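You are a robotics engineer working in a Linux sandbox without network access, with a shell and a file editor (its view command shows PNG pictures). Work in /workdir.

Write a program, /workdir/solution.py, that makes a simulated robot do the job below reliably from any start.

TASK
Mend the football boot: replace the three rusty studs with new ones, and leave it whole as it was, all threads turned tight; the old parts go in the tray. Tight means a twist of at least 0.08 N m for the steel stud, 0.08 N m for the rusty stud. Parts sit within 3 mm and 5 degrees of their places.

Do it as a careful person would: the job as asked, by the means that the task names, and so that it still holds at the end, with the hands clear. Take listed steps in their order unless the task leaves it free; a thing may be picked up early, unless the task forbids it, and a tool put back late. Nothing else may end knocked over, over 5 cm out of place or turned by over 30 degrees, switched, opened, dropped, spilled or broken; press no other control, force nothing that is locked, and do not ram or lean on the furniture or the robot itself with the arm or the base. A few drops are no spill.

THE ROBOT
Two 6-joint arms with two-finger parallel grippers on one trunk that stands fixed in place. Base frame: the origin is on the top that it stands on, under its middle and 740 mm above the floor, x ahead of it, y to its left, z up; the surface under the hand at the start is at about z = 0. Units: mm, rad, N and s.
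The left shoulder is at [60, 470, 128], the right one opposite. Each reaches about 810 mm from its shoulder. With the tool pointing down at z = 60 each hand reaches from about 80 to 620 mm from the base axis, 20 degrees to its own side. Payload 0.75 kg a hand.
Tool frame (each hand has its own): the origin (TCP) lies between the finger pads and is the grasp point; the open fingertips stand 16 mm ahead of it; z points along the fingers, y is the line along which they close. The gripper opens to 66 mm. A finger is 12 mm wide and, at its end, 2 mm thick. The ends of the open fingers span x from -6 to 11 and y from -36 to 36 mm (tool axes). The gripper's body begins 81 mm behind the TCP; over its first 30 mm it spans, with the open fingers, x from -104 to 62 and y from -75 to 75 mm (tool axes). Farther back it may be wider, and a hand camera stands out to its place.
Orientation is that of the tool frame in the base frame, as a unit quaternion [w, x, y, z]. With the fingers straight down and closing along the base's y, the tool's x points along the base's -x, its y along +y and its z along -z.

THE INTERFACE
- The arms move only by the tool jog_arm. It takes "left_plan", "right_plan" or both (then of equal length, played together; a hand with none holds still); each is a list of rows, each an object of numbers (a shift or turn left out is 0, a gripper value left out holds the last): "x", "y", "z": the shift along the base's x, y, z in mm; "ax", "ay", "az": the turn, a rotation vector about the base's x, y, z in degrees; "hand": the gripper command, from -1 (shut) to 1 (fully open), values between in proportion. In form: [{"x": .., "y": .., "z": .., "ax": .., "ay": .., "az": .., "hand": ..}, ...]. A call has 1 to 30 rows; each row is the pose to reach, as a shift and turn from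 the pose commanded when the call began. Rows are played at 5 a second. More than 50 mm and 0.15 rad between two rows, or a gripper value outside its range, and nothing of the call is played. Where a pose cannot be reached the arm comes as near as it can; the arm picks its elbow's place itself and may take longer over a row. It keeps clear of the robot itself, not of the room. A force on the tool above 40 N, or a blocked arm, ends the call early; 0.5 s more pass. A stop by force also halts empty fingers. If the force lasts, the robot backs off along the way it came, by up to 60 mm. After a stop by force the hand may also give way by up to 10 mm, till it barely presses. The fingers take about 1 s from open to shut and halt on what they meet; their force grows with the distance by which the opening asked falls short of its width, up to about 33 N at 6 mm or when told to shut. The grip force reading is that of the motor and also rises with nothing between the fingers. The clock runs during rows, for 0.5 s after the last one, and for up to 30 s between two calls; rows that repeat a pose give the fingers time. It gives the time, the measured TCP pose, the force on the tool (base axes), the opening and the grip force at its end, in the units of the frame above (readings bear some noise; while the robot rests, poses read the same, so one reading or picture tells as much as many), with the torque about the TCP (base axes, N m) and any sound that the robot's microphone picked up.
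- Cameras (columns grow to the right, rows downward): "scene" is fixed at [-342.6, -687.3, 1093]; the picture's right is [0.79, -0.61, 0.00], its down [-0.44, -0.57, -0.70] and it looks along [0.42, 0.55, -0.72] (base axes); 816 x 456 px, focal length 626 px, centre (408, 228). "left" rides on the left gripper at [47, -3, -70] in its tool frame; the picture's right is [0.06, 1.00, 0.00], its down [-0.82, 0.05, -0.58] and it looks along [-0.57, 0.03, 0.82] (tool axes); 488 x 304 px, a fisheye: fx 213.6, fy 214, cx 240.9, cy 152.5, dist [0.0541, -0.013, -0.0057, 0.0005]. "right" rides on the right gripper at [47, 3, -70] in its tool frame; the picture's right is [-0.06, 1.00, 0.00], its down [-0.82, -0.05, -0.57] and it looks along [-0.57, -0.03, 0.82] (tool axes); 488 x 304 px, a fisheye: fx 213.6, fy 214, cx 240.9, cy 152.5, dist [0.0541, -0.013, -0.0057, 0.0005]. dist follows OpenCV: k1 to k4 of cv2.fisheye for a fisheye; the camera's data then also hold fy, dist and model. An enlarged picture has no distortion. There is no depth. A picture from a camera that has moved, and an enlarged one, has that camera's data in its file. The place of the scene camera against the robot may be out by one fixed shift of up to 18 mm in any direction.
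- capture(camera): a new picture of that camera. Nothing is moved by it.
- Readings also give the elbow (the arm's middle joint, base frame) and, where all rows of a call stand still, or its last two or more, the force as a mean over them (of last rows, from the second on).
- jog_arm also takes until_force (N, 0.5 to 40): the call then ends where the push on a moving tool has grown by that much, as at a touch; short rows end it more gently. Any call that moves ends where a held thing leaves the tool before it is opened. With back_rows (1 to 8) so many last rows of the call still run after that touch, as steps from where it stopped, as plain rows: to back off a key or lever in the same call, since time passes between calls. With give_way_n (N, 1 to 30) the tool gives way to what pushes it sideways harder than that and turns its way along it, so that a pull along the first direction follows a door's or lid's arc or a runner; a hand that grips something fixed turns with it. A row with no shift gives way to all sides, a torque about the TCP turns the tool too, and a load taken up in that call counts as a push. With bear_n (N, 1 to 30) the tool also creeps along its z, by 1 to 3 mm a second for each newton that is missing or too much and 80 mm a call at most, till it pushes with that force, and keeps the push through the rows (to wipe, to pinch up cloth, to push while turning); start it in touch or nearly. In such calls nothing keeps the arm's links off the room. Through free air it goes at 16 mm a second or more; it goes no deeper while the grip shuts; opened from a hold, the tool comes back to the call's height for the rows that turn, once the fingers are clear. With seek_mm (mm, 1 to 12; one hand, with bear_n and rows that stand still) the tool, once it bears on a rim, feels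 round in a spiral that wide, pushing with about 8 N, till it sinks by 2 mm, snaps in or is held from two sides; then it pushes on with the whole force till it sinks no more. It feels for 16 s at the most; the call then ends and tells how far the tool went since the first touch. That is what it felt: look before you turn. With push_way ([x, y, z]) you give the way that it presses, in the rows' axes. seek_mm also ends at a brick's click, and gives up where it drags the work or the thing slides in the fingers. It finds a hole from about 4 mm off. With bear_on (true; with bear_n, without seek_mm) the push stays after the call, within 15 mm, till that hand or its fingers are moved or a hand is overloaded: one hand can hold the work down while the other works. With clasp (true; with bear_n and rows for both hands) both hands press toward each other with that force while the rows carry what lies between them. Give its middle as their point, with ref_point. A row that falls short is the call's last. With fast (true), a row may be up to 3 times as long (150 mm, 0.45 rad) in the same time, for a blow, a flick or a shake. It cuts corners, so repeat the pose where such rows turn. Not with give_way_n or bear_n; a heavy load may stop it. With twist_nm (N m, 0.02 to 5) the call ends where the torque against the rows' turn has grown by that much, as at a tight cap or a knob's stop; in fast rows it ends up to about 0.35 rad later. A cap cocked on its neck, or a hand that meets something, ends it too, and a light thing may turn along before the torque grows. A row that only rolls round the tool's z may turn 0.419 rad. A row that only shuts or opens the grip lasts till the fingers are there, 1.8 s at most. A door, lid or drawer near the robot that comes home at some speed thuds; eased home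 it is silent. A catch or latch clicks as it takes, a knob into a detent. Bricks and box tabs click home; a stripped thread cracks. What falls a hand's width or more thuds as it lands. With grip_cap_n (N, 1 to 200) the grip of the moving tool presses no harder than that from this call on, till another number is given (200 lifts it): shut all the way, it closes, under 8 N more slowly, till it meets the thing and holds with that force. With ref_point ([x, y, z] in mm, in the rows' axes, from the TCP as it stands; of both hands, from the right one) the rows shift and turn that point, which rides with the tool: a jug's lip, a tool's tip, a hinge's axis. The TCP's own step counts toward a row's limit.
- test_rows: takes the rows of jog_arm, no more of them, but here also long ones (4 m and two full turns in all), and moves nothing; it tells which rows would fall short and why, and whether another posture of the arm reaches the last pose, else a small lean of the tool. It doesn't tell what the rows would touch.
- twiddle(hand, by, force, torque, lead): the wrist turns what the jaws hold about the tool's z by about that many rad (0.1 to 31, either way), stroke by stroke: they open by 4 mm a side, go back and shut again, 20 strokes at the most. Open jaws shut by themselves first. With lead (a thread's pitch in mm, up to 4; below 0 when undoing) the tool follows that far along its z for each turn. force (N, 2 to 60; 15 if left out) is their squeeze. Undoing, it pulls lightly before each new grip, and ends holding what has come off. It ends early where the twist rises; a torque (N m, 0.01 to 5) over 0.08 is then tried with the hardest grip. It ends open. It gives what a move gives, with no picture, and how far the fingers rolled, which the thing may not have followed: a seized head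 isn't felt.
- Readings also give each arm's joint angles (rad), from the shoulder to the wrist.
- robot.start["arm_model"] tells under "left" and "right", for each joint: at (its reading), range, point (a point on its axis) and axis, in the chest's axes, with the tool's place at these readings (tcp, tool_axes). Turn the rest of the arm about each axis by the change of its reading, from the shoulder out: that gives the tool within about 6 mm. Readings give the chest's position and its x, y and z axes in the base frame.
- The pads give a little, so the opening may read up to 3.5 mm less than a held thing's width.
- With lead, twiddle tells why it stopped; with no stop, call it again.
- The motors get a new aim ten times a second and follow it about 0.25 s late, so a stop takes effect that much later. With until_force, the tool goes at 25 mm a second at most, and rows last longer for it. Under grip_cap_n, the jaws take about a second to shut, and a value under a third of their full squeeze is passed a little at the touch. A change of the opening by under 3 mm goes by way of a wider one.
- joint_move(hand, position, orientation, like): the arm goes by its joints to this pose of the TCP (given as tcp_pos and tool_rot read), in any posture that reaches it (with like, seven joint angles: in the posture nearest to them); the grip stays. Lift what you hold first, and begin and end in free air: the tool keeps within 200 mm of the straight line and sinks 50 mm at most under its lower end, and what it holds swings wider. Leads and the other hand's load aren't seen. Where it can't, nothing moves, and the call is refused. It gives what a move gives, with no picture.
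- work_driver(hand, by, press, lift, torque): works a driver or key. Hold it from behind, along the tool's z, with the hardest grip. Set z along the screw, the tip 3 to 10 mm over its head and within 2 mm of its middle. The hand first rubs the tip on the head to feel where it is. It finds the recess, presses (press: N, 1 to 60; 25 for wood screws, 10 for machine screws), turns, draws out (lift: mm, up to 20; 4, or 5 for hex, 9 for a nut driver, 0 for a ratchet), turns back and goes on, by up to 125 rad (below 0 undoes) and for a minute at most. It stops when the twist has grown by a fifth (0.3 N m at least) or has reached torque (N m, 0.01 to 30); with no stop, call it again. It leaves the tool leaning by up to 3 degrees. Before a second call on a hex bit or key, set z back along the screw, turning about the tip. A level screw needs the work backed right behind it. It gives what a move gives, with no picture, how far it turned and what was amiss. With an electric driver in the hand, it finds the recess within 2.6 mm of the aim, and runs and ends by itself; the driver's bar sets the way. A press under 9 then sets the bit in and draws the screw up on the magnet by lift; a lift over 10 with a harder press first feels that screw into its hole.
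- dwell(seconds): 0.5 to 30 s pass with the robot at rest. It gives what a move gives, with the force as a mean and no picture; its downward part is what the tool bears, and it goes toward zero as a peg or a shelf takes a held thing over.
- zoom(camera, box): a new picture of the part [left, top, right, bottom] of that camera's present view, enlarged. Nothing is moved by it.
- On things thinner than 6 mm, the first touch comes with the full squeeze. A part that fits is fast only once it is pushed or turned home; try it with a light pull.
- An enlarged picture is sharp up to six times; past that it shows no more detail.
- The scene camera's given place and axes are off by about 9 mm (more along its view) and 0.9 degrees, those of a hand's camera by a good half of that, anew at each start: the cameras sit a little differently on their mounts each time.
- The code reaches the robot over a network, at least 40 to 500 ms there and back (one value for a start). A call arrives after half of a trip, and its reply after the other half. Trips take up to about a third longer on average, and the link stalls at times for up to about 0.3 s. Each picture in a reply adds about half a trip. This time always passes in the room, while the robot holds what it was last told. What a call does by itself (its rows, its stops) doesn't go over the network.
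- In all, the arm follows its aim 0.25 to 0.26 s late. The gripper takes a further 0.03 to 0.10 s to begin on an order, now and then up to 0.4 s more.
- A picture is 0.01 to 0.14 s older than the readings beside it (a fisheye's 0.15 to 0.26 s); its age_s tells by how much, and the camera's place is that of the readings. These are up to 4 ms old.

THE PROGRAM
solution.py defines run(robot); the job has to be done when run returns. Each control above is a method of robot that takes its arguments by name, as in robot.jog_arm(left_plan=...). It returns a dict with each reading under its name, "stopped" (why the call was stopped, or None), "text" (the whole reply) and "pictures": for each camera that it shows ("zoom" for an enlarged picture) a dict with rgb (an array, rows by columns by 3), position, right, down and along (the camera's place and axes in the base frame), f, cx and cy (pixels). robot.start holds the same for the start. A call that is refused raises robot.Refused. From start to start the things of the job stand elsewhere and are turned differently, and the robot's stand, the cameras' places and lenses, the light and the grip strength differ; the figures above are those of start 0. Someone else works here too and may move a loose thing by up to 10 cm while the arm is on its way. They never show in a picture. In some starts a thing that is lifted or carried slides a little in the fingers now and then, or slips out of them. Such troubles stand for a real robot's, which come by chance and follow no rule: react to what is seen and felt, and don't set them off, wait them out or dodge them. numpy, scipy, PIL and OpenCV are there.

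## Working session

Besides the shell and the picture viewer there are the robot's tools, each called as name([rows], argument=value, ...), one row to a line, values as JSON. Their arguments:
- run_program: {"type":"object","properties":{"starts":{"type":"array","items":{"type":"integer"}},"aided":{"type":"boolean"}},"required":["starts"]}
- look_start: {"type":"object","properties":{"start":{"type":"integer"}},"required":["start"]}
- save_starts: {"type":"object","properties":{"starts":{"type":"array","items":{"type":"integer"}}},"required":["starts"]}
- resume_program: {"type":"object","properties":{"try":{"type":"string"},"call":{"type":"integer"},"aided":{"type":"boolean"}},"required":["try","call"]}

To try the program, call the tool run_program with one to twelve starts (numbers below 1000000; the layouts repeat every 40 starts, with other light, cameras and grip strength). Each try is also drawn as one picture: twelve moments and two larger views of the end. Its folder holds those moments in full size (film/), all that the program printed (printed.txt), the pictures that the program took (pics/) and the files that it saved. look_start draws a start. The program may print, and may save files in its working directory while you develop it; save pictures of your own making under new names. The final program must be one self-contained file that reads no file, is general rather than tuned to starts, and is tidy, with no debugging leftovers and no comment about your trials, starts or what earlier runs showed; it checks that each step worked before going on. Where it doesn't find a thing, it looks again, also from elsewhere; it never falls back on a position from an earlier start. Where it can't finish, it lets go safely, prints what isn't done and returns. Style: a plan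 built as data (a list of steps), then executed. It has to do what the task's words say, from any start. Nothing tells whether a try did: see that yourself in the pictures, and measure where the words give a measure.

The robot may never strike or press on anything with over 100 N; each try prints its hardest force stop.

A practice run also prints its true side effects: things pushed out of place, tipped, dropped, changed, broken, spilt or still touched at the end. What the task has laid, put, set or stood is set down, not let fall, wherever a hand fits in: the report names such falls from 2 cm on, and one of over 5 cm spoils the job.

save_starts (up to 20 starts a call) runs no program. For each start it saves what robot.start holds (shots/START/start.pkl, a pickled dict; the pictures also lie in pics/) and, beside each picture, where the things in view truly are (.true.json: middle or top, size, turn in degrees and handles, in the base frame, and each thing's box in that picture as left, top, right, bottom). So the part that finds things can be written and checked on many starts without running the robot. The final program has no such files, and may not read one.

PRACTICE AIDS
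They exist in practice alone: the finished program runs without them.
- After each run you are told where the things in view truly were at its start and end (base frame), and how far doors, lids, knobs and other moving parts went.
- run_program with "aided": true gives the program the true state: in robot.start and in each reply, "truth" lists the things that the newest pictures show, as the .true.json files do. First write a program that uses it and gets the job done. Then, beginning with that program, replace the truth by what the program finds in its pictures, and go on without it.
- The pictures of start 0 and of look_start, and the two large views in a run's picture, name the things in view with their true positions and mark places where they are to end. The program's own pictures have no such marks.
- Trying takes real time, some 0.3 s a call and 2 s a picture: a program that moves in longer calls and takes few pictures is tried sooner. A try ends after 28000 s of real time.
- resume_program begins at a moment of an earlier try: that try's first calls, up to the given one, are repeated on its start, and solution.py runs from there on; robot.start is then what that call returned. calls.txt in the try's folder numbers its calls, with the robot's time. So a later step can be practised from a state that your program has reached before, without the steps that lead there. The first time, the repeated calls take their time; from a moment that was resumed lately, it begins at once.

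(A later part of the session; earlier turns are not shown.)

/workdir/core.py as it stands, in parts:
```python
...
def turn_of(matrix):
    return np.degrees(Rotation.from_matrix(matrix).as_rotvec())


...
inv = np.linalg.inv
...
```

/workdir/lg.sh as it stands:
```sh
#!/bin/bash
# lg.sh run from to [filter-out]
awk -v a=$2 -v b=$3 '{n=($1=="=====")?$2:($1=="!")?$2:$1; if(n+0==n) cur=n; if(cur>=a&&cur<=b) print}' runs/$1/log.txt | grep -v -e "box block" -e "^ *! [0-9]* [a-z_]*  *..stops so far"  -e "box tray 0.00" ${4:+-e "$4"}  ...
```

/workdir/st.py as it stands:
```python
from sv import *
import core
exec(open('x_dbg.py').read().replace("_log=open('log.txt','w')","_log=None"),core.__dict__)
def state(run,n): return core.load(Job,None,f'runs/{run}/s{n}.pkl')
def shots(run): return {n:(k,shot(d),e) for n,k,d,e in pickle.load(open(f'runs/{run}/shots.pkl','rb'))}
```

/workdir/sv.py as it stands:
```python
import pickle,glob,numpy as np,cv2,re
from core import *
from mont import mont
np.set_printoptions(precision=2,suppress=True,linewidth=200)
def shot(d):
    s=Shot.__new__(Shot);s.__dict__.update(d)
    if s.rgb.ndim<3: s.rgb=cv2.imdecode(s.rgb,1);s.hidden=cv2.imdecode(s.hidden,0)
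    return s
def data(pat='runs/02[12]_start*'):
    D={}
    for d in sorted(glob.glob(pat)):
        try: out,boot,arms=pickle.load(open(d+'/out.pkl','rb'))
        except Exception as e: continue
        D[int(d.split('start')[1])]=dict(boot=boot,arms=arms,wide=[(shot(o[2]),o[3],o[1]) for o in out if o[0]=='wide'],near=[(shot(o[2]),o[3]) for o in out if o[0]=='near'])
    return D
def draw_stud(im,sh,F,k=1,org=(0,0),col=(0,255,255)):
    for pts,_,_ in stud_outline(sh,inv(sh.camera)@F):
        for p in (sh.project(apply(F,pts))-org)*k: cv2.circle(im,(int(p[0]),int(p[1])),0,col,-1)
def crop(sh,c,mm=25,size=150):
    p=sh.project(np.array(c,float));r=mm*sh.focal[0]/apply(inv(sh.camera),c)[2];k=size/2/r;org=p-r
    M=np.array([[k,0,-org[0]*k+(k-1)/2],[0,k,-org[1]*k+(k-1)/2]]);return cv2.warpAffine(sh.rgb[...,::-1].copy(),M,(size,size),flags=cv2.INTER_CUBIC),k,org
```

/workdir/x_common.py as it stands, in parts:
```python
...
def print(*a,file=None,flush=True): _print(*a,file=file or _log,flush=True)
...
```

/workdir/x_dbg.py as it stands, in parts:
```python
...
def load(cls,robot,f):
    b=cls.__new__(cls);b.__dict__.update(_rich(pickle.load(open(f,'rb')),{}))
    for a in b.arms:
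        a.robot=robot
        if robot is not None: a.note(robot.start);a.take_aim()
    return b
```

run_program(starts=[151,112,113,114,116,117,118,119,122,100], aided=true)

```text
start 151: the program ran to its end; ended at 1250 s after 740 calls; force stops 0; side effects: none; picture: runs/045_start151/film.png
truly, at the start (base frame, mm): steel stud middle [219.0, 160.0, 164.0], turned -90.0 degrees; steel stud middle [143.0, -116.0, 13.0], turned -62.0 degrees; steel stud middle [295.0, -110.0, 9.0], turned -178.0 degrees; steel stud middle [268.0, 25.0, 164.0], turned -90.0 degrees; steel stud middle [218.0, -30.0, 164.0], turned -90.0 degrees; steel stud middle [345.0, 6.0, 13.0], turned 35.0 degrees; rusty stud middle [261.0, 160.0, 164.0], turned -90.0 degrees; rusty stud middle [213.0, 25.0, 164.0], turned -90.0 degrees; rusty stud middle [267.0, -30.0, 164.0], turned -90.0 degrees; scrap tray top [355.0, 321.0, 4.0], turned -68.0 degrees; tray middle [355.0, 321.0, 14.0], turned -68.0 degrees
truly, at the end (base frame, mm): steel stud middle [219.0, 160.0, 164.0], turned -90.0 degrees; steel stud middle [143.0, -116.0, 13.0], turned -62.0 degrees; steel stud middle [348.0, -112.0, 9.0], turned -152.0 degrees; steel stud middle [268.0, 25.0, 164.0], turned -90.0 degrees; steel stud middle [218.0, -30.0, 164.0], turned -90.0 degrees; steel stud middle [345.0, 6.0, 13.0], turned 35.0 degrees; rusty stud middle [261.0, 160.0, 164.0], turned -90.0 degrees; rusty stud middle [213.0, 25.0, 169.0], turned -148.0 degrees; rusty stud middle [267.0, -30.0, 169.0], turned -149.0 degrees; scrap tray top [355.0, 321.0, 4.0], turned -68.0 degrees; tray middle [355.0, 321.0, 14.0], turned -68.0 degrees
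Planning anew: the fingers do not get to the stud
Planning anew: the fingers missed the stud
Planning anew: the fingers missed the stud
Planning anew: the fingers missed the stud
Planning anew: the fingers missed the stud
Planning anew: the fingers missed the stud
Planning anew: the fingers missed the stud
Planning anew: the fingers missed the stud
Planning anew: the fingers missed the stud
Planning anew: the fingers missed the stud
Planning anew: the fingers missed the stud
Planning anew: the fingers missed the stud
Planning anew: the fingers missed the stud
Planning anew: the fingers missed the stud
Planning anew: the fingers missed the stud
Planning anew: the fingers missed the stud
Planning anew: the fingers missed the stud
Planning anew: the fingers missed the stud
Planning anew: the fingers missed the stud
Planning anew: the fingers missed the stud
Planning anew: the fingers missed the stud
Planning anew: the fingers missed the stud
Planning anew: the fingers missed the stud
Planning anew: the fingers missed the stud
Planning anew: the fingers missed the stud
Planning anew: the fingers missed the stud
Planning anew: the fingers missed the stud
Planning anew: the fingers missed the stud
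Planning anew: the fingers missed the stud
Planning anew: the fingers missed the stud
Planning anew: the fingers missed the stud
Planning anew: the fingers missed the stud
Planning anew: the fingers missed the stud
Planning anew: the fingers missed the stud
Planning anew: the fingers missed the stud
Planning anew: the fingers missed the stud
Planning anew: the fingers do not get to the stud
Planning anew: the fingers missed the stud
Not done: 3 old studs are still in the boot, 3 old studs are not seen in the tray

start 112: the program ran to its end; ended at 1182 s after 659 calls; force stops 0; side effects: none; picture: runs/045_start112/film.png
truly, at the start (base frame, mm): steel stud middle [269.0, 160.0, 164.0], turned -90.0 degrees; steel stud middle [281.0, -118.0, 13.0], turned 20.0 degrees; steel stud middle [407.0, -193.0, 10.0], turned 62.0 degrees; steel stud middle [318.0, 25.0, 164.0], turned -90.0 degrees; steel stud middle [268.0, -30.0, 164.0], turned -90.0 degrees; steel stud middle [194.0, -180.0, 13.0], turned 17.0 degrees; rusty stud middle [311.0, 160.0, 164.0], turned -90.0 degrees; rusty stud middle [263.0, 25.0, 164.0], turned -90.0 degrees; rusty stud middle [317.0, -30.0, 164.0], turned -90.0 degrees; scrap tray top [131.0, 142.0, 4.0], turned 94.0 degrees; tray middle [131.0, 142.0, 14.0], turned 94.0 degrees; leaflet middle [573.0, -275.0, 133.0], turned -77.0 degrees
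truly, at the end (base frame, mm): steel stud middle [269.0, 160.0, 164.0], turned -90.0 degrees; steel stud middle [311.0, 160.0, 164.0], turned -158.0 degrees; steel stud middle [263.0, 25.0, 164.0], turned 127.0 degrees; steel stud middle [318.0, 25.0, 164.0], turned -90.0 degrees; steel stud middle [268.0, -30.0, 164.0], turned -90.0 degrees; steel stud middle [317.0, -30.0, 164.0], turned 111.0 degrees; rusty stud middle [141.0, 139.0, 13.0], turned 75.0 degrees; rusty stud middle [131.0, 157.0, 17.0], turned 166.0 degrees; rusty stud middle [94.0, 135.0, 14.0], turned -171.0 degrees; scrap tray top [131.0, 141.0, 4.0], turned 94.0 degrees; leaflet middle [573.0, -275.0, 133.0], turned -77.0 degrees
Done: the new studs are tight, the old ones in the tray

start 113: the program ran to its end; ended at 931 s after 594 calls; force stops 0; side effects: none; picture: runs/045_start113/film.png
truly, at the start (base frame, mm): steel stud middle [269.0, 60.0, 164.0], turned -90.0 degrees; steel stud middle [170.0, -357.0, 13.0], turned 97.0 degrees; steel stud middle [196.0, -57.0, 13.0], turned -123.0 degrees; steel stud middle [318.0, -75.0, 164.0], turned -90.0 degrees; steel stud middle [268.0, -130.0, 164.0], turned -90.0 degrees; steel stud middle [191.0, -315.0, 13.0], turned -78.0 degrees; rusty stud middle [311.0, 60.0, 164.0], turned -90.0 degrees; rusty stud middle [263.0, -75.0, 164.0], turned -90.0 degrees; rusty stud middle [317.0, -130.0, 164.0], turned -90.0 degrees; scrap tray top [237.0, 173.0, 4.0], turned -85.0 degrees; tray middle [237.0, 173.0, 14.0], turned -85.0 degrees; leaflet middle [519.0, -277.0, 133.0], turned -94.0 degrees
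truly, at the end (base frame, mm): steel stud middle [269.0, 60.0, 164.0], turned -90.0 degrees; steel stud middle [263.0, -75.0, 164.0], turned 40.0 degrees; steel stud middle [311.0, 60.0, 164.0], turned 47.0 degrees; steel stud middle [318.0, -75.0, 164.0], turned -90.0 degrees; steel stud middle [268.0, -130.0, 164.0], turned -90.0 degrees; steel stud middle [317.0, -130.0, 164.0], turned 71.0 degrees; rusty stud middle [235.0, 206.0, 14.0], turned 146.0 degrees; rusty stud middle [227.0, 158.0, 14.0], turned -57.0 degrees; rusty stud middle [260.0, 194.0, 15.0], turned -24.0 degrees; scrap tray top [238.0, 175.0, 4.0], turned -85.0 degrees; leaflet middle [519.0, -277.0, 133.0], turned -94.0 degrees; tray middle [238.0, 175.0, 14.0], turned -85.0 degrees
Planning anew: a stud is not where it was
Done: the new studs are tight, the old ones in the tray

start 114: the program ran to its end; ended at 1037 s after 618 calls; force stops 0; side effects: none; picture: runs/045_start114/film.png
truly, at the start (base frame, mm): steel stud middle [269.0, 160.0, 164.0], turned -90.0 degrees; steel stud middle [357.0, -12.0, 13.0], turned 102.0 degrees; steel stud middle [211.0, -303.0, 13.0], turned 59.0 degrees; steel stud middle [318.0, 25.0, 164.0], turned -90.0 degrees; steel stud middle [268.0, -30.0, 164.0], turned -90.0 degrees; steel stud middle [178.0, -164.0, 13.0], turned 128.0 degrees; rusty stud middle [311.0, 160.0, 164.0], turned -90.0 degrees; rusty stud middle [263.0, 25.0, 164.0], turned -90.0 degrees; rusty stud middle [317.0, -30.0, 164.0], turned -90.0 degrees; scrap tray top [166.0, 236.0, 4.0], turned -121.0 degrees; tray middle [166.0, 236.0, 14.0], turned -121.0 degrees; leaflet middle [513.0, -214.0, 133.0], turned -98.0 degrees
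truly, at the end (base frame, mm): steel stud middle [269.0, 160.0, 164.0], turned -90.0 degrees; steel stud middle [311.0, 160.0, 164.0], turned 158.0 degrees; steel stud middle [263.0, 25.0, 164.0], turned 4.0 degrees; steel stud middle [318.0, 25.0, 164.0], turned -90.0 degrees; steel stud middle [268.0, -30.0, 164.0], turned -90.0 degrees; steel stud middle [317.0, -30.0, 164.0], turned -123.0 degrees; rusty stud middle [174.0, 211.0, 17.0], turned 33.0 degrees; rusty stud middle [185.0, 263.0, 17.0], turned -40.0 degrees; rusty stud middle [148.0, 239.0, 14.0], turned 79.0 degrees; scrap tray top [166.0, 235.0, 4.0], turned -121.0 degrees; leaflet middle [513.0, -214.0, 133.0], turned -98.0 degrees; tray middle [166.0, 235.0, 14.0], turned -121.0 degrees
Planning anew: a stud is not where it was
Done: the new studs are tight, the old ones in the tray

start 116: the program ran to its end; ended at 1101 s after 666 calls; force stops 0; side effects: none; picture: runs/045_start116/film.png
truly, at the start (base frame, mm): steel stud middle [169.0, 110.0, 164.0], turned -90.0 degrees; steel stud middle [233.0, -172.0, 13.0], turned -26.0 degrees; steel stud middle [63.0, -227.0, 13.0], turned 30.0 degrees; steel stud middle [218.0, -25.0, 164.0], turned -90.0 degrees; steel stud middle [168.0, -80.0, 164.0], turned -90.0 degrees; steel stud middle [186.0, -384.0, 13.0], turned -122.0 degrees; rusty stud middle [211.0, 110.0, 164.0], turned -90.0 degrees; rusty stud middle [163.0, -25.0, 164.0], turned -90.0 degrees; rusty stud middle [217.0, -80.0, 164.0], turned -90.0 degrees; scrap tray top [247.0, 306.0, 4.0], turned -76.0 degrees; leaflet middle [388.0, -263.0, 133.0], turned -92.0 degrees; tray middle [247.0, 306.0, 14.0], turned -76.0 degrees
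truly, at the end (base frame, mm): steel stud middle [169.0, 110.0, 164.0], turned -90.0 degrees; steel stud middle [217.0, -80.0, 164.0], turned 138.0 degrees; steel stud middle [163.0, -25.0, 164.0], turned -32.0 degrees; steel stud middle [218.0, -25.0, 164.0], turned -90.0 degrees; steel stud middle [168.0, -80.0, 164.0], turned -90.0 degrees; steel stud middle [211.0, 110.0, 164.0], turned 102.0 degrees; rusty stud middle [256.0, 276.0, 17.0], turned -174.0 degrees; rusty stud middle [250.0, 305.0, 17.0], turned -57.0 degrees; rusty stud middle [243.0, 338.0, 17.0], turned -32.0 degrees; scrap tray top [247.0, 305.0, 4.0], turned -76.0 degrees; leaflet middle [388.0, -263.0, 133.0], turned -92.0 degrees; tray middle [247.0, 305.0, 14.0], turned -76.0 degrees
Planning anew: a stud is not where it was
Planning anew: the right arm finds no free way
Planning anew: the right arm finds no free way
Planning anew: the right arm finds no free way
Done: the new studs are tight, the old ones in the tray

start 117: the program ran to its end; ended at 1227 s after 652 calls; force stops 0; side effects: none; picture: runs/045_start117/film.png
truly, at the start (base frame, mm): steel stud middle [219.0, 160.0, 164.0], turned -90.0 degrees; steel stud middle [304.0, -26.0, 13.0], turned 20.0 degrees; steel stud middle [167.0, -15.0, 13.0], turned -35.0 degrees; steel stud middle [268.0, 25.0, 164.0], turned -90.0 degrees; steel stud middle [218.0, -30.0, 164.0], turned -90.0 degrees; steel stud middle [151.0, -187.0, 13.0], turned -171.0 degrees; rusty stud middle [261.0, 160.0, 164.0], turned -90.0 degrees; rusty stud middle [213.0, 25.0, 164.0], turned -90.0 degrees; rusty stud middle [267.0, -30.0, 164.0], turned -90.0 degrees; scrap tray top [124.0, 270.0, 4.0], turned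 -70.0 degrees; tray middle [124.0, 270.0, 14.0], turned -70.0 degrees
truly, at the end (base frame, mm): steel stud middle [219.0, 160.0, 164.0], turned -90.0 degrees; steel stud middle [261.0, 160.0, 164.0], turned -38.0 degrees; steel stud middle [267.0, -30.0, 164.0], turned -78.0 degrees; steel stud middle [268.0, 25.0, 164.0], turned -90.0 degrees; steel stud middle [218.0, -30.0, 164.0], turned -90.0 degrees; steel stud middle [213.0, 25.0, 164.0], turned -75.0 degrees; rusty stud middle [113.0, 303.0, 17.0], turned 169.0 degrees; rusty stud middle [126.0, 271.0, 17.0], turned 110.0 degrees; rusty stud middle [138.0, 239.0, 17.0], turned 140.0 degrees; scrap tray top [125.0, 269.0, 4.0], turned -70.0 degrees; tray middle [125.0, 269.0, 14.0], turned -70.0 degrees
Done: the new studs are tight, the old ones in the tray

start 118: the program ran to its end; ended at 1283 s after 703 calls; force stops 0; side effects: none; picture: runs/045_start118/film.png
truly, at the start (base frame, mm): steel stud middle [269.0, 110.0, 164.0], turned -90.0 degrees; steel stud middle [223.0, -38.0, 13.0], turned 55.0 degrees; steel stud middle [221.0, -153.0, 13.0], turned -16.0 degrees; steel stud middle [318.0, -25.0, 164.0], turned -90.0 degrees; steel stud middle [268.0, -80.0, 164.0], turned -90.0 degrees; steel stud middle [169.0, -301.0, 13.0], turned -90.0 degrees; rusty stud middle [311.0, 110.0, 164.0], turned -90.0 degrees; rusty stud middle [263.0, -25.0, 164.0], turned -90.0 degrees; rusty stud middle [317.0, -80.0, 164.0], turned -90.0 degrees; scrap tray top [398.0, 197.0, 4.0], turned -76.0 degrees; tray middle [398.0, 197.0, 14.0], turned -76.0 degrees; leaflet middle [569.0, -300.0, 133.0], turned -99.0 degrees
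truly, at the end (base frame, mm): steel stud middle [269.0, 110.0, 164.0], turned -90.0 degrees; steel stud middle [311.0, 110.0, 164.0], turned -58.0 degrees; steel stud middle [317.0, -80.0, 164.0], turned -132.0 degrees; steel stud middle [318.0, -25.0, 164.0], turned -90.0 degrees; steel stud middle [268.0, -80.0, 164.0], turned -90.0 degrees; steel stud middle [263.0, -25.0, 164.0], turned -103.0 degrees; rusty stud middle [383.0, 180.0, 17.0], turned -107.0 degrees; rusty stud middle [415.0, 196.0, 14.0], turned -97.0 degrees; rusty stud middle [360.0, 215.0, 14.0], turned 104.0 degrees; scrap tray top [398.0, 197.0, 4.0], turned -76.0 degrees; leaflet middle [569.0, -300.0, 133.0], turned -99.0 degrees; tray middle [398.0, 197.0, 14.0], turned -76.0 degrees
Done: the new studs are tight, the old ones in the tray

start 119: the program ran to its end; ended at 1018 s after 618 calls; force stops 0; side effects: none; picture: runs/045_start119/film.png
truly, at the start (base frame, mm): steel stud middle [269.0, 60.0, 164.0], turned -90.0 degrees; steel stud middle [359.0, -220.0, 13.0], turned 30.0 degrees; steel stud middle [318.0, -75.0, 164.0], turned -90.0 degrees; steel stud middle [268.0, -130.0, 164.0], turned -90.0 degrees; steel stud middle [228.0, -278.0, 13.0], turned -117.0 degrees; rusty stud middle [311.0, 60.0, 164.0], turned -90.0 degrees; rusty stud middle [263.0, -75.0, 164.0], turned -90.0 degrees; rusty stud middle [317.0, -130.0, 164.0], turned -90.0 degrees; scrap tray top [191.0, 177.0, 4.0], turned -67.0 degrees; leaflet middle [522.0, -172.0, 133.0], turned -96.0 degrees; tray middle [191.0, 177.0, 14.0], turned -67.0 degrees
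truly, at the end (base frame, mm): steel stud middle [269.0, 60.0, 164.0], turned -90.0 degrees; steel stud middle [311.0, 60.0, 164.0], turned 46.0 degrees; steel stud middle [317.0, -130.0, 164.0], turned -144.0 degrees; steel stud middle [318.0, -75.0, 164.0], turned -90.0 degrees; steel stud middle [268.0, -130.0, 164.0], turned -90.0 degrees; steel stud middle [263.0, -75.0, 164.0], turned -137.0 degrees; rusty stud middle [180.0, 212.0, 17.0], turned -176.0 degrees; rusty stud middle [203.0, 199.0, 15.0], turned -15.0 degrees; rusty stud middle [186.0, 164.0, 14.0], turned -45.0 degrees; scrap tray top [192.0, 178.0, 4.0], turned -67.0 degrees; tray middle [192.0, 178.0, 14.0], turned -67.0 degrees; leaflet middle [522.0, -172.0, 133.0], turned -96.0 degrees
Planning anew: a stud is not where it was
Done: the new studs are tight, the old ones in the tray

start 122: the program ran to its end; ended at 991 s after 651 calls; force stops 0; side effects: none; picture: runs/045_start122/film.png
truly, at the start (base frame, mm): steel stud middle [219.0, 110.0, 164.0], turned -90.0 degrees; steel stud middle [183.0, -385.0, 13.0], turned 41.0 degrees; steel stud middle [122.0, -163.0, 13.0], turned -22.0 degrees; steel stud middle [268.0, -25.0, 164.0], turned -90.0 degrees; steel stud middle [218.0, -80.0, 164.0], turned -90.0 degrees; steel stud middle [132.0, -79.0, 13.0], turned 132.0 degrees; rusty stud middle [261.0, 110.0, 164.0], turned -90.0 degrees; rusty stud middle [213.0, -25.0, 164.0], turned -90.0 degrees; rusty stud middle [267.0, -80.0, 164.0], turned -90.0 degrees; scrap tray top [245.0, 287.0, 4.0], turned -97.0 degrees; leaflet middle [462.0, -327.0, 133.0], turned -106.0 degrees; tray middle [245.0, 287.0, 14.0], turned -97.0 degrees
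truly, at the end (base frame, mm): steel stud middle [219.0, 110.0, 164.0], turned -90.0 degrees; steel stud middle [213.0, -25.0, 164.0], turned 100.0 degrees; steel stud middle [267.0, -80.0, 164.0], turned 49.0 degrees; steel stud middle [268.0, -25.0, 164.0], turned -90.0 degrees; steel stud middle [218.0, -80.0, 164.0], turned -90.0 degrees; steel stud middle [261.0, 110.0, 164.0], turned -12.0 degrees; rusty stud middle [229.0, 273.0, 14.0], turned -121.0 degrees; rusty stud middle [235.0, 309.0, 14.0], turned 0.0 degrees; rusty stud middle [250.0, 334.0, 14.0], turned -4.0 degrees; scrap tray top [247.0, 286.0, 4.0], turned -97.0 degrees; leaflet middle [462.0, -327.0, 133.0], turned -106.0 degrees; tray middle [247.0, 286.0, 14.0], turned -97.0 degrees
Planning anew: the stud does not show in the tray
Done: the new studs are tight, the old ones in the tray

start 100: the program ran to its end; ended at 1635 s after 826 calls; force stops 0; side effects: none; picture: runs/045_start100/film.png
truly, at the start (base frame, mm): steel stud middle [269.0, 60.0, 164.0], turned -90.0 degrees; steel stud middle [209.0, -300.0, 13.0], turned 77.0 degrees; steel stud middle [318.0, -75.0, 164.0], turned -90.0 degrees; steel stud middle [268.0, -130.0, 164.0], turned -90.0 degrees; steel stud middle [175.0, -244.0, 13.0], turned -39.0 degrees; rusty stud middle [311.0, 60.0, 164.0], turned -90.0 degrees; rusty stud middle [263.0, -75.0, 164.0], turned -90.0 degrees; rusty stud middle [317.0, -130.0, 164.0], turned -90.0 degrees; scrap tray top [410.0, 167.0, 4.0], turned -79.0 degrees; leaflet middle [510.0, -145.0, 133.0], turned -91.0 degrees; tray middle [410.0, 167.0, 14.0], turned -79.0 degrees
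truly, at the end (base frame, mm): steel stud middle [269.0, 60.0, 164.0], turned -90.0 degrees; steel stud middle [263.0, -75.0, 164.0], turned 168.0 degrees; steel stud middle [311.0, 60.0, 164.0], turned 143.0 degrees; steel stud middle [318.0, -75.0, 164.0], turned -90.0 degrees; steel stud middle [268.0, -130.0, 164.0], turned -90.0 degrees; steel stud middle [317.0, -130.0, 164.0], turned -176.0 degrees; rusty stud middle [390.0, 182.0, 17.0], turned 77.0 degrees; rusty stud middle [424.0, 176.0, 14.0], turned -59.0 degrees; rusty stud middle [387.0, 133.0, 14.0], turned -98.0 degrees; scrap tray top [411.0, 166.0, 4.0], turned -79.0 degrees
Planning anew: the right arm finds no free way
Done: the new studs are tight, the old ones in the tray
```

```bash
cd /workdir; grep -e ===== -e TROUBLE -e '   !' runs/045_start151/log.txt | cut -c1-150 | head -24; n=$(grep -m1 "TROUBLE the fingers missed" runs/045_start151/log.txt | cut -d' ' -f1); W=200 ./lg.sh 045_start151 $((n-50)) $((n+35))
```

```text
===== 0 t0 r step ready
===== 10 t9 r step find_boot
===== 14 t18 r step learn_arms
===== 40 t65 r step survey
===== 70 t108 r step drag l [338.   2.  14.] T[-0.1  0.1 -1. ] [ 12.8  15.4   0.    0.    0.  -11.4]
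89 t160 r TROUBLE the fingers do not get to the stud
===== 91 t163 r step drag r [ 293. -116.   11.] T[-0.   0.1 -1. ] [57.7  1.5  0.   0.   0.  28.1]
===== 113 t218 r step unscrew l 2
123 t245 r TROUBLE the fingers missed the stud
===== 126 t248 r step unscrew l 5
135 t264 r TROUBLE the fingers missed the stud
===== 138 t267 r step unscrew l 2
146 t281 r TROUBLE the fingers missed the stud
===== 149 t284 r step unscrew r 2
===== 205 t387 r step put_in r 2
===== 225 t409 r step pick l [210.  19. 169.] 0
237 t428 r TROUBLE the fingers missed the stud
===== 240 t431 r step pick l [210.  19. 169.] 0
251 t449 r TROUBLE the fingers missed the stud
===== 254 t453 r step unscrew l 5
262 t472 r TROUBLE the fingers missed the stud
===== 265 t475 r step unscrew l 5
273 t489 r TROUBLE the fingers missed the stud
===== 276 t492 r step unscrew l 5
77 t149 l stud #23 0.96 [344.9 5.6 14.6] tilt 0.2 [('s', [345, 6, 13], 35, 0)]
80 t152 l stud #24 0.94 [345.2 5.6 14.6] tilt 0.2 [('s', [345, 6, 13], 35, 0)]
81 t154 l lag [ 0.7 4.2 -15.6 0.9 0.7 0.5] None
89 t160 l at eased in [-1.8 -2.2 3.9] w 34.7 F [ 1.2 -3.7 7.8] Mz 0.07 [('s', [345, 6, 13], 35, 0)]
89 t160 r TROUBLE the fingers do not get to the stud
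91 t163 r plan drag r [ 293. -116. 11.] T[-0. 0.1 -1. ] [57.7 1.5 0. 0. 0. 28.1]
===== 91 t163 r step drag r [ 293. -116. 11.] T[-0. 0.1 -1. ] [57.7 1.5 0. 0. 0. 28.1]
97 t199 r stud #25 0.95 [ 292.2 -116.9 10.6] tilt 90.0 [('s', [295, -110, 9], -178, 90)]
100 t202 r stud #26 0.92 [ 292.2 -117. 10.2] tilt 90.0 [('s', [295, -110, 9], -178, 90)]
101 t203 r at eased in [-0. 0. -0.5] w 35.0 F [-1.1 0.2 0.5] Mz -0.00 [('s', [295, -110, 9], -178, 90)]
102 t206 r at pinched [-0.7 -0.1 -1. ] w 18.2 F [-1.1 -0.9 0.2] Mz -0.00 [('s', [294, -111, 10], -180, 90)]
104 t210 r at dragged [-0.6 -0.7 3. ] w 18.2 F [-2.5 -3.1 0.3] Mz 0.02 [('s', [349, -110, 13], -152, 90)]
112 t218 r wide #27
113 t218 r stud #28 0.95 [ 345. -117.9 10.7] tilt 90.0 [('s', [348, -112, 9], -152, 90)]
113 t218 r plan unscrew l 2; lay_in_tray l; unscrew l 5; lay_in_tray l; unscrew r 1; put_in r 2; pick l [263. -36. 164.] 0; lay_in_tray l; pick r [ 140. -122. 13.] 0; put_in r 2; screw_in r 2; pick l 
===== 113 t218 r step unscrew l 2
119 t240 l fix #29 0.84 [ 5.5 -6.2 0.5 0.2 0.4 0.1]
122 t244 l at eased in [ 0.1 -0.6 0.4] w 31.9 F [-0.2 -1.8 1.2] Mz -0.01 [('r', [213, 25, 164], -90, 0)]
123 t245 l at gripped [0. 0. 0.] w 20.0 F [ 1.3 -1.2 0.2] Mz -0.07 [('r', [213, 25, 164], -90, 0)]
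123 t245 r TROUBLE the fingers missed the stud
126 t248 r plan unscrew l 5; lay_in_tray l; unscrew l 2; lay_in_tray l; unscrew r 1; put_in r 2; pick l [263. -36. 164.] 0; lay_in_tray l; pick l [345. 6. 15.] 0; put_in l 5; screw_in l 5; pick r [ 14
===== 126 t248 r step unscrew l 5
130 t258 l fix #30 0.89 [ 1.3 0.6 -0.1 0.2 0.2 -0.1]
134 t263 l at eased in [-0.5 -0.1 -0.2] w 32.0 F [-1.3 0.4 -2.2] Mz 0.01 [('r', [261, 160, 164], -90, 0)]
135 t264 l at gripped [0. 0. 0.] w 20.8 F [-0.4 1.3 -0.3] Mz -0.02 [('r', [261, 160, 164], -90, 0)]
135 t264 r TROUBLE the fingers missed the stud
138 t267 r plan unscrew l 2; lay_in_tray l; unscrew r 1; put_in r 2; pick l [263. -36. 164.] 0; lay_in_tray l; unscrew l 5; lay_in_tray l; pick l [345. 6. 15.] 0; put_in l 5; screw_in l 5; pick r [ 14
===== 138 t267 r step unscrew l 2
142 t276 l fix #31 0.86 [ 0.3 -0.7 0.1 0.3 0. -0.1]
145 t280 l at eased in [-0.5 0.1 0.8] w 31.9 F [ 0.1 1.2 -2.2] Mz 0.02 [('r', [213, 25, 164], -90, 0)]
146 t281 l at gripped [0. 0. 0.] w 20.3 F [ 1.3 -0.1 -0.4] Mz -0.11 [('r', [213, 25, 164], -90, 0)]
146 t281 r TROUBLE the fingers missed the stud
149 t284 r plan unscrew r 2; put_in r 2; pick l [210. 19. 164.] 0; lay_in_tray l; unscrew l 5; lay_in_tray l; unscrew r 1; put_in r 2; pick l [263. -36. 164.] 0; lay_in_tray l; pick r [ 345. -118. 11.
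===== 149 t284 r step unscrew r 2
155 t305 r fix #32 0.86 [-0.8 -0.2 -0.1 -0.1 0.1 -0.1]
157 t308 r at eased in [0.1 0.2 0.4] w 32.2 F [2.1 7.2 1.4] Mz 0.02 [('r', [213, 25, 164], -90, 0)]
```

```bash
cd /workdir && W=200 ./lg.sh 045_start151 0 45; ls runs/045_start151/pics | head -12; cat > t25.py <<'EOF'
from st import *
for d in sorted(glob.glob('runs/04[0-9]_start*')):
    fs=sorted(glob.glob(d+'/s[0-9]*.pkl'),key=lambda f:int(f.split('/s')[-1][:-4]))
    if not fs: continue
    st=pickle.load(open(fs[0],'rb'))
    print(d[5:],*[np.r_[(a['mount']@inv(a['given_mount']))[:3,3],turn_of((a['mount']@inv(a['given_mount']))[:3,:3])].round(1) for a in st['arms']])
EOF
python3 t25.py
```

```text
0 t0 r plan ready; find_boot; learn_arms; survey
===== 0 t0 r step ready
===== 10 t9 r step find_boot
===== 14 t18 r step learn_arms
17 t21 r fix #1 0.92 [-10.8 5.4 -0.6 -1.7 -2.9 -0.5]
21 t31 r fix #2 0.89 [ 0. 0.7 0.6 -0.6 0.4 0.2]
24 t36 r fix #3 0.89 [-3.2 -0.7 -0.2 0.1 -0.4 -0.1]
27 t41 r fix #4 0.91 [ 0.5 0.3 -0.6 -0.1 -0. 0.1]
31 t50 l fix #5 0.90 [-21.8 14.9 12.6 -0.7 3.4 0.9]
34 t56 l fix #6 0.89 [-4.5 -2.1 3.4 -0.7 -1.2 -0.4]
37 t61 l fix #7 0.93 [ 4.2 11. -3.1 0.6 -0.4 0.4]
40 t65 l fix #8 0.93 [-2.6 2.1 -2.5 -0.2 0.1 -0.2]
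===== 40 t65 r step survey
43 t71 l wide #9
43 t71 l box tray 0.24 [336.9 298.2 -0.1]
000_left.json
000_left.png
000_right.json
000_right.png
000_scene.json
000_scene.png
009_zoom.json
009_zoom.png
011_zoom.json
011_zoom.png
016_zoom.json
016_zoom.png
040_start60 [  8.7   2.  -10.4  -0.1   0.3  -0.3] [ 10.7   2.4 -17.    0.1   0.3  -0.5]
040_start61 [-1.   3.4  1.2 -0.4 -0.  -0.2] [ 4.   1.1 -3.2 -0.3  0.1  0.4]
040_start62 [-8.6 -2.5  5.6 -0.2 -0.2 -0.5] [-2.6  2.2 -3.7 -0.2  0.1  0.2]
040_start63 [-0.   2.5  0.8 -0.4 -0.2 -0.1] [-0.3  1.  -0.2  0.2  0.1  0.2]
040_start64 [-5.9 -2.3  1.5  0.  -0.3 -0.1] [ 0.  -2.3 -5.2  0.2 -0.1  0.2]
040_start65 [-7.3  4.9  4.3 -0.2 -0.  -0.1] [ 1.  -1.6 -6.1  0.5  0.1  0.2]
040_start66 [ 2.7  7.1 -4.6 -0.7  0.  -0.2] [ 3.  -0.9 -2.3  0.4  0.1 -0.1]
040_start75 [-7.2 -3.4  8.9  0.  -0.4 -0.2] [ 1.1  1.4  3.  -0.  -0.1 -0.1]
041_start80 [-1.9 -1.8  3.7 -0.  -0.2  0.6] [-10.4  -0.1   3.1  -0.1  -0.2  -0.2]
041_start81 [-4.6 -5.9 -1.3  0.  -0.3  0.6] [-4.5  1.6  1.4  0.2 -0.1  0. ]
041_start82 [-3.5  7.3 -0.9 -0.6 -0.1  0.2] [ 4.5 -0.7 -9.7  0.1  0.2  0.2]
041_start83 [ 0.4 -1.9 -2.5 -0.1  0.1  0. ] [-0.1  1.6  2.   0.   0.1 -0.1]
041_start84 [-2.5 -0.7  4.  -0.2 -0.2 -0.1] [-4.7 -3.   2.1  0.2 -0.1 -0. ]
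041_start85 [ 3.3 -2.3  0.6 -0.1  0.1 -0. ] [-7.1  1.5  2.6 -0.2 -0.4  0.2]
041_start86 [ 6.3 -5.7 -7.1  0.2  0.1  0.1] [  5.6  -2.4 -10.6   0.3   0.1   0.1]
041_start87 [-5.2 -2.5  4.6 -0.  -0.3  0.2] [ 0.7  2.1  0.6 -0.2 -0.1  0. ]
041_start88 [-0.5  1.8  0.6 -0.2 -0.1 -0.3] [-0.5  5.8 -5.9 -0.4 -0.2 -0.3]
041_start89 [ 0.9 -2.5 -2.2 -0.3 -0.1  0.3] [ 5.  -1.7 -1.5  0.3  0.2  0.2]
041_start90 [-0.2  1.1  4.5 -0.2  0.1 -0.2] [-0.   2.7 -6.4 -0.1  0.  -0.2]
041_start91 [-2.1 -5.2  6.9  0.4 -0.1 -0. ] [-0.3  2.4 -2.6  0.1 -0.  -0.4]
042_start82 [-3.5  7.3 -0.9 -0.6 -0.1  0.2] [ 4.5 -0.7 -9.7  0.1  0.2  0.2]
043_start103 [ 1.7 -3.9 -5.3  0.4  0.1 -0. ] [  0.6  -1.6 -10.9   0.3   0.    0.6]
043_start97 [-1.  -4.2  4.7  0.2 -0.2  0.2] [-0.1  6.5 -0.5 -0.3 -0.1 -0.6]
044_start107 [-4.6 -3.3 -4.2  0.5 -0.2 -0.5] [-2.7  1.9  4.4  0.2 -0.2 -0.4]
044_start108 [ 1.8 -0.3 -1.7  0.1 -0.  -0.5] [ 0.6 -2.1  1.   0.5  0.  -0.2]
044_start109 [-10.4   1.9   2.4   0.2  -0.1   0.3] [-1.5  2.  -8.7  0.   0.  -0.2]
044_start110 [-3.2 -1.3 -0.5 -0.4 -0.1  0.4] [ 5.3 -1.1 -4.8 -0.2  0.2  0.6]
044_start137 [ 6.3  4.6 -5.3 -0.3  0.3 -0.1] [-3.1 -0.1 -3.7 -0.   0.1  0. ]
044_start92 [-4.1  2.7  2.4 -0.3 -0.1 -0.3] [-3.5  2.9 -2.8 -0.  -0.2  0.2]
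044_start93 [ 2.3 -2.2  1.   0.2  0.1 -0.1] [  0.8  -5.8 -10.2   0.1   0.2   0.6]
044_start94 [ 7.   1.  -4.4 -0.3  0.3  0.1] [ 3.1 -2.9 -8.4  0.2  0.3  0.4]
044_start95 [ 0.1  5.1  0.8 -0.8 -0.2  0. ] [10.6 -2.3 -9.9  0.4  0.2 -0.1]
044_start96 [ 0.8 -3.  -0.1 -0.2  0.1  0.1] [ 1.7  6.8  3.5 -0.1 -0.  -0.5]
044_start98 [-1.6 -1.7 -8.   0.1  0.2  0.1] [-11.3  -0.5   3.8  -0.4  -0.1  -0.2]
044_start99 [-3.2 -1.   8.6  0.1 -0.2 -0.5] [  8.4   2.1 -11.6   0.2   0.2  -0.3]
045_start100 [-6.1 -0.8  1.8  0.3 -0.3 -0.6] [ 11.3  -5.8 -11.6   0.4   0.1  -0.1]
045_start112 [ 3.8  5.4 -6.6 -0.7  0.2  0.4] [ 0.8 -3.7 -6.   0.9  0.1 -0.2]
045_start113 [-2.4  0.5  4.2 -0.4 -0.3 -0.1] [-0.2 -2.5 -0.8  0.3 -0.1  0.2]
045_start114 [ 2.4  2.7  1.  -0.2  0.  -0.5] [ 2.1 -3.1 -0.9  0.3 -0.2  0.3]
045_start116 [-5.2 -3.7 -3.1  0.  -0.4  0.4] [-5.5 -3.4  0.8  0.2 -0.1 -0.1]
045_start117 [-4.5 -2.6 -1.6  0.4 -0.1 -0. ] [ 6.1 -4.7 -7.2  0.4  0.3  0. ]
045_start118 [ 2.6 -0.7  5.5 -0.1  0.2  0.1] [ 0.9 -0.5  4.   0.1 -0.  -0. ]
045_start119 [-0.7  2.5  1.8 -0.5 -0.  -0.3] [ 1.8 -4.1 -3.4  0.5  0.   0.3]
045_start122 [ 1.7 -5.8 -3.9  0.2  0.1  0.2] [  2.3  -0.7 -12.5   0.5   0.1  -0.1]
045_start151 [-2.5 -2.2 -7.1  0.1  0.  -0. ] [ 8.3  3.8 -9.3 -0.4  0.1  1. ]
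```

```bash
cd /workdir; pgrep -af mc.py; wc -l mc0.txt; awk '$3!="True"' mc0.txt | head -20; ls
```

```text
64 mc0.txt
__pycache__
ba.py
ba0.pkl
ba1.pkl
ba2.pkl
ba2.py
ba3.py
ba4.py
ba5.py
blocks.pkl
build.py
core.py
core_mc.py
dev.py
e1.py
e2.py
e3.py
err.pkl
err.py
err2.py
err3.py
feas.py
feas_mc.py
fr.py
fr2.py
fr3.py
k_10_geometry.py
k_20_vision.py
k_30_arm.py
k_40_room.py
k_50_things.py
k_60_look.py
k_70_hands.py
k_80_plan.py
k_90_job.py
lg.sh
lint.py
log.txt
m.png
mc.py
mc0.txt
mont.py
ov.py
pics
pl.py
plot.py
rs.npy
rs.py
runs
sc.py
sc2.py
shots
so.py
solution.py
st.py
start0
sub.py
sv.py
t1.py
t10.py
t11.py
t12.py
t13.py
t14.py
t15.py
t16.py
t17.py
t18.py
t19.py
t2.py
t20.py
t21.py
t22.py
t23.py
t24.py
t25.py
t3.py
t4.py
t5.py
t6.py
t7.py
t8.py
t9.py
tab.py
tri.py
tri2.py
v
v2
x_1.py
x_10.py
x_11.py
x_12.py
x_2.py
x_3.py
x_4.py
x_5.py
x_6.py
x_7.py
x_8.py
x_9.py
x_common.py
x_dbg.py
x_err.py
```

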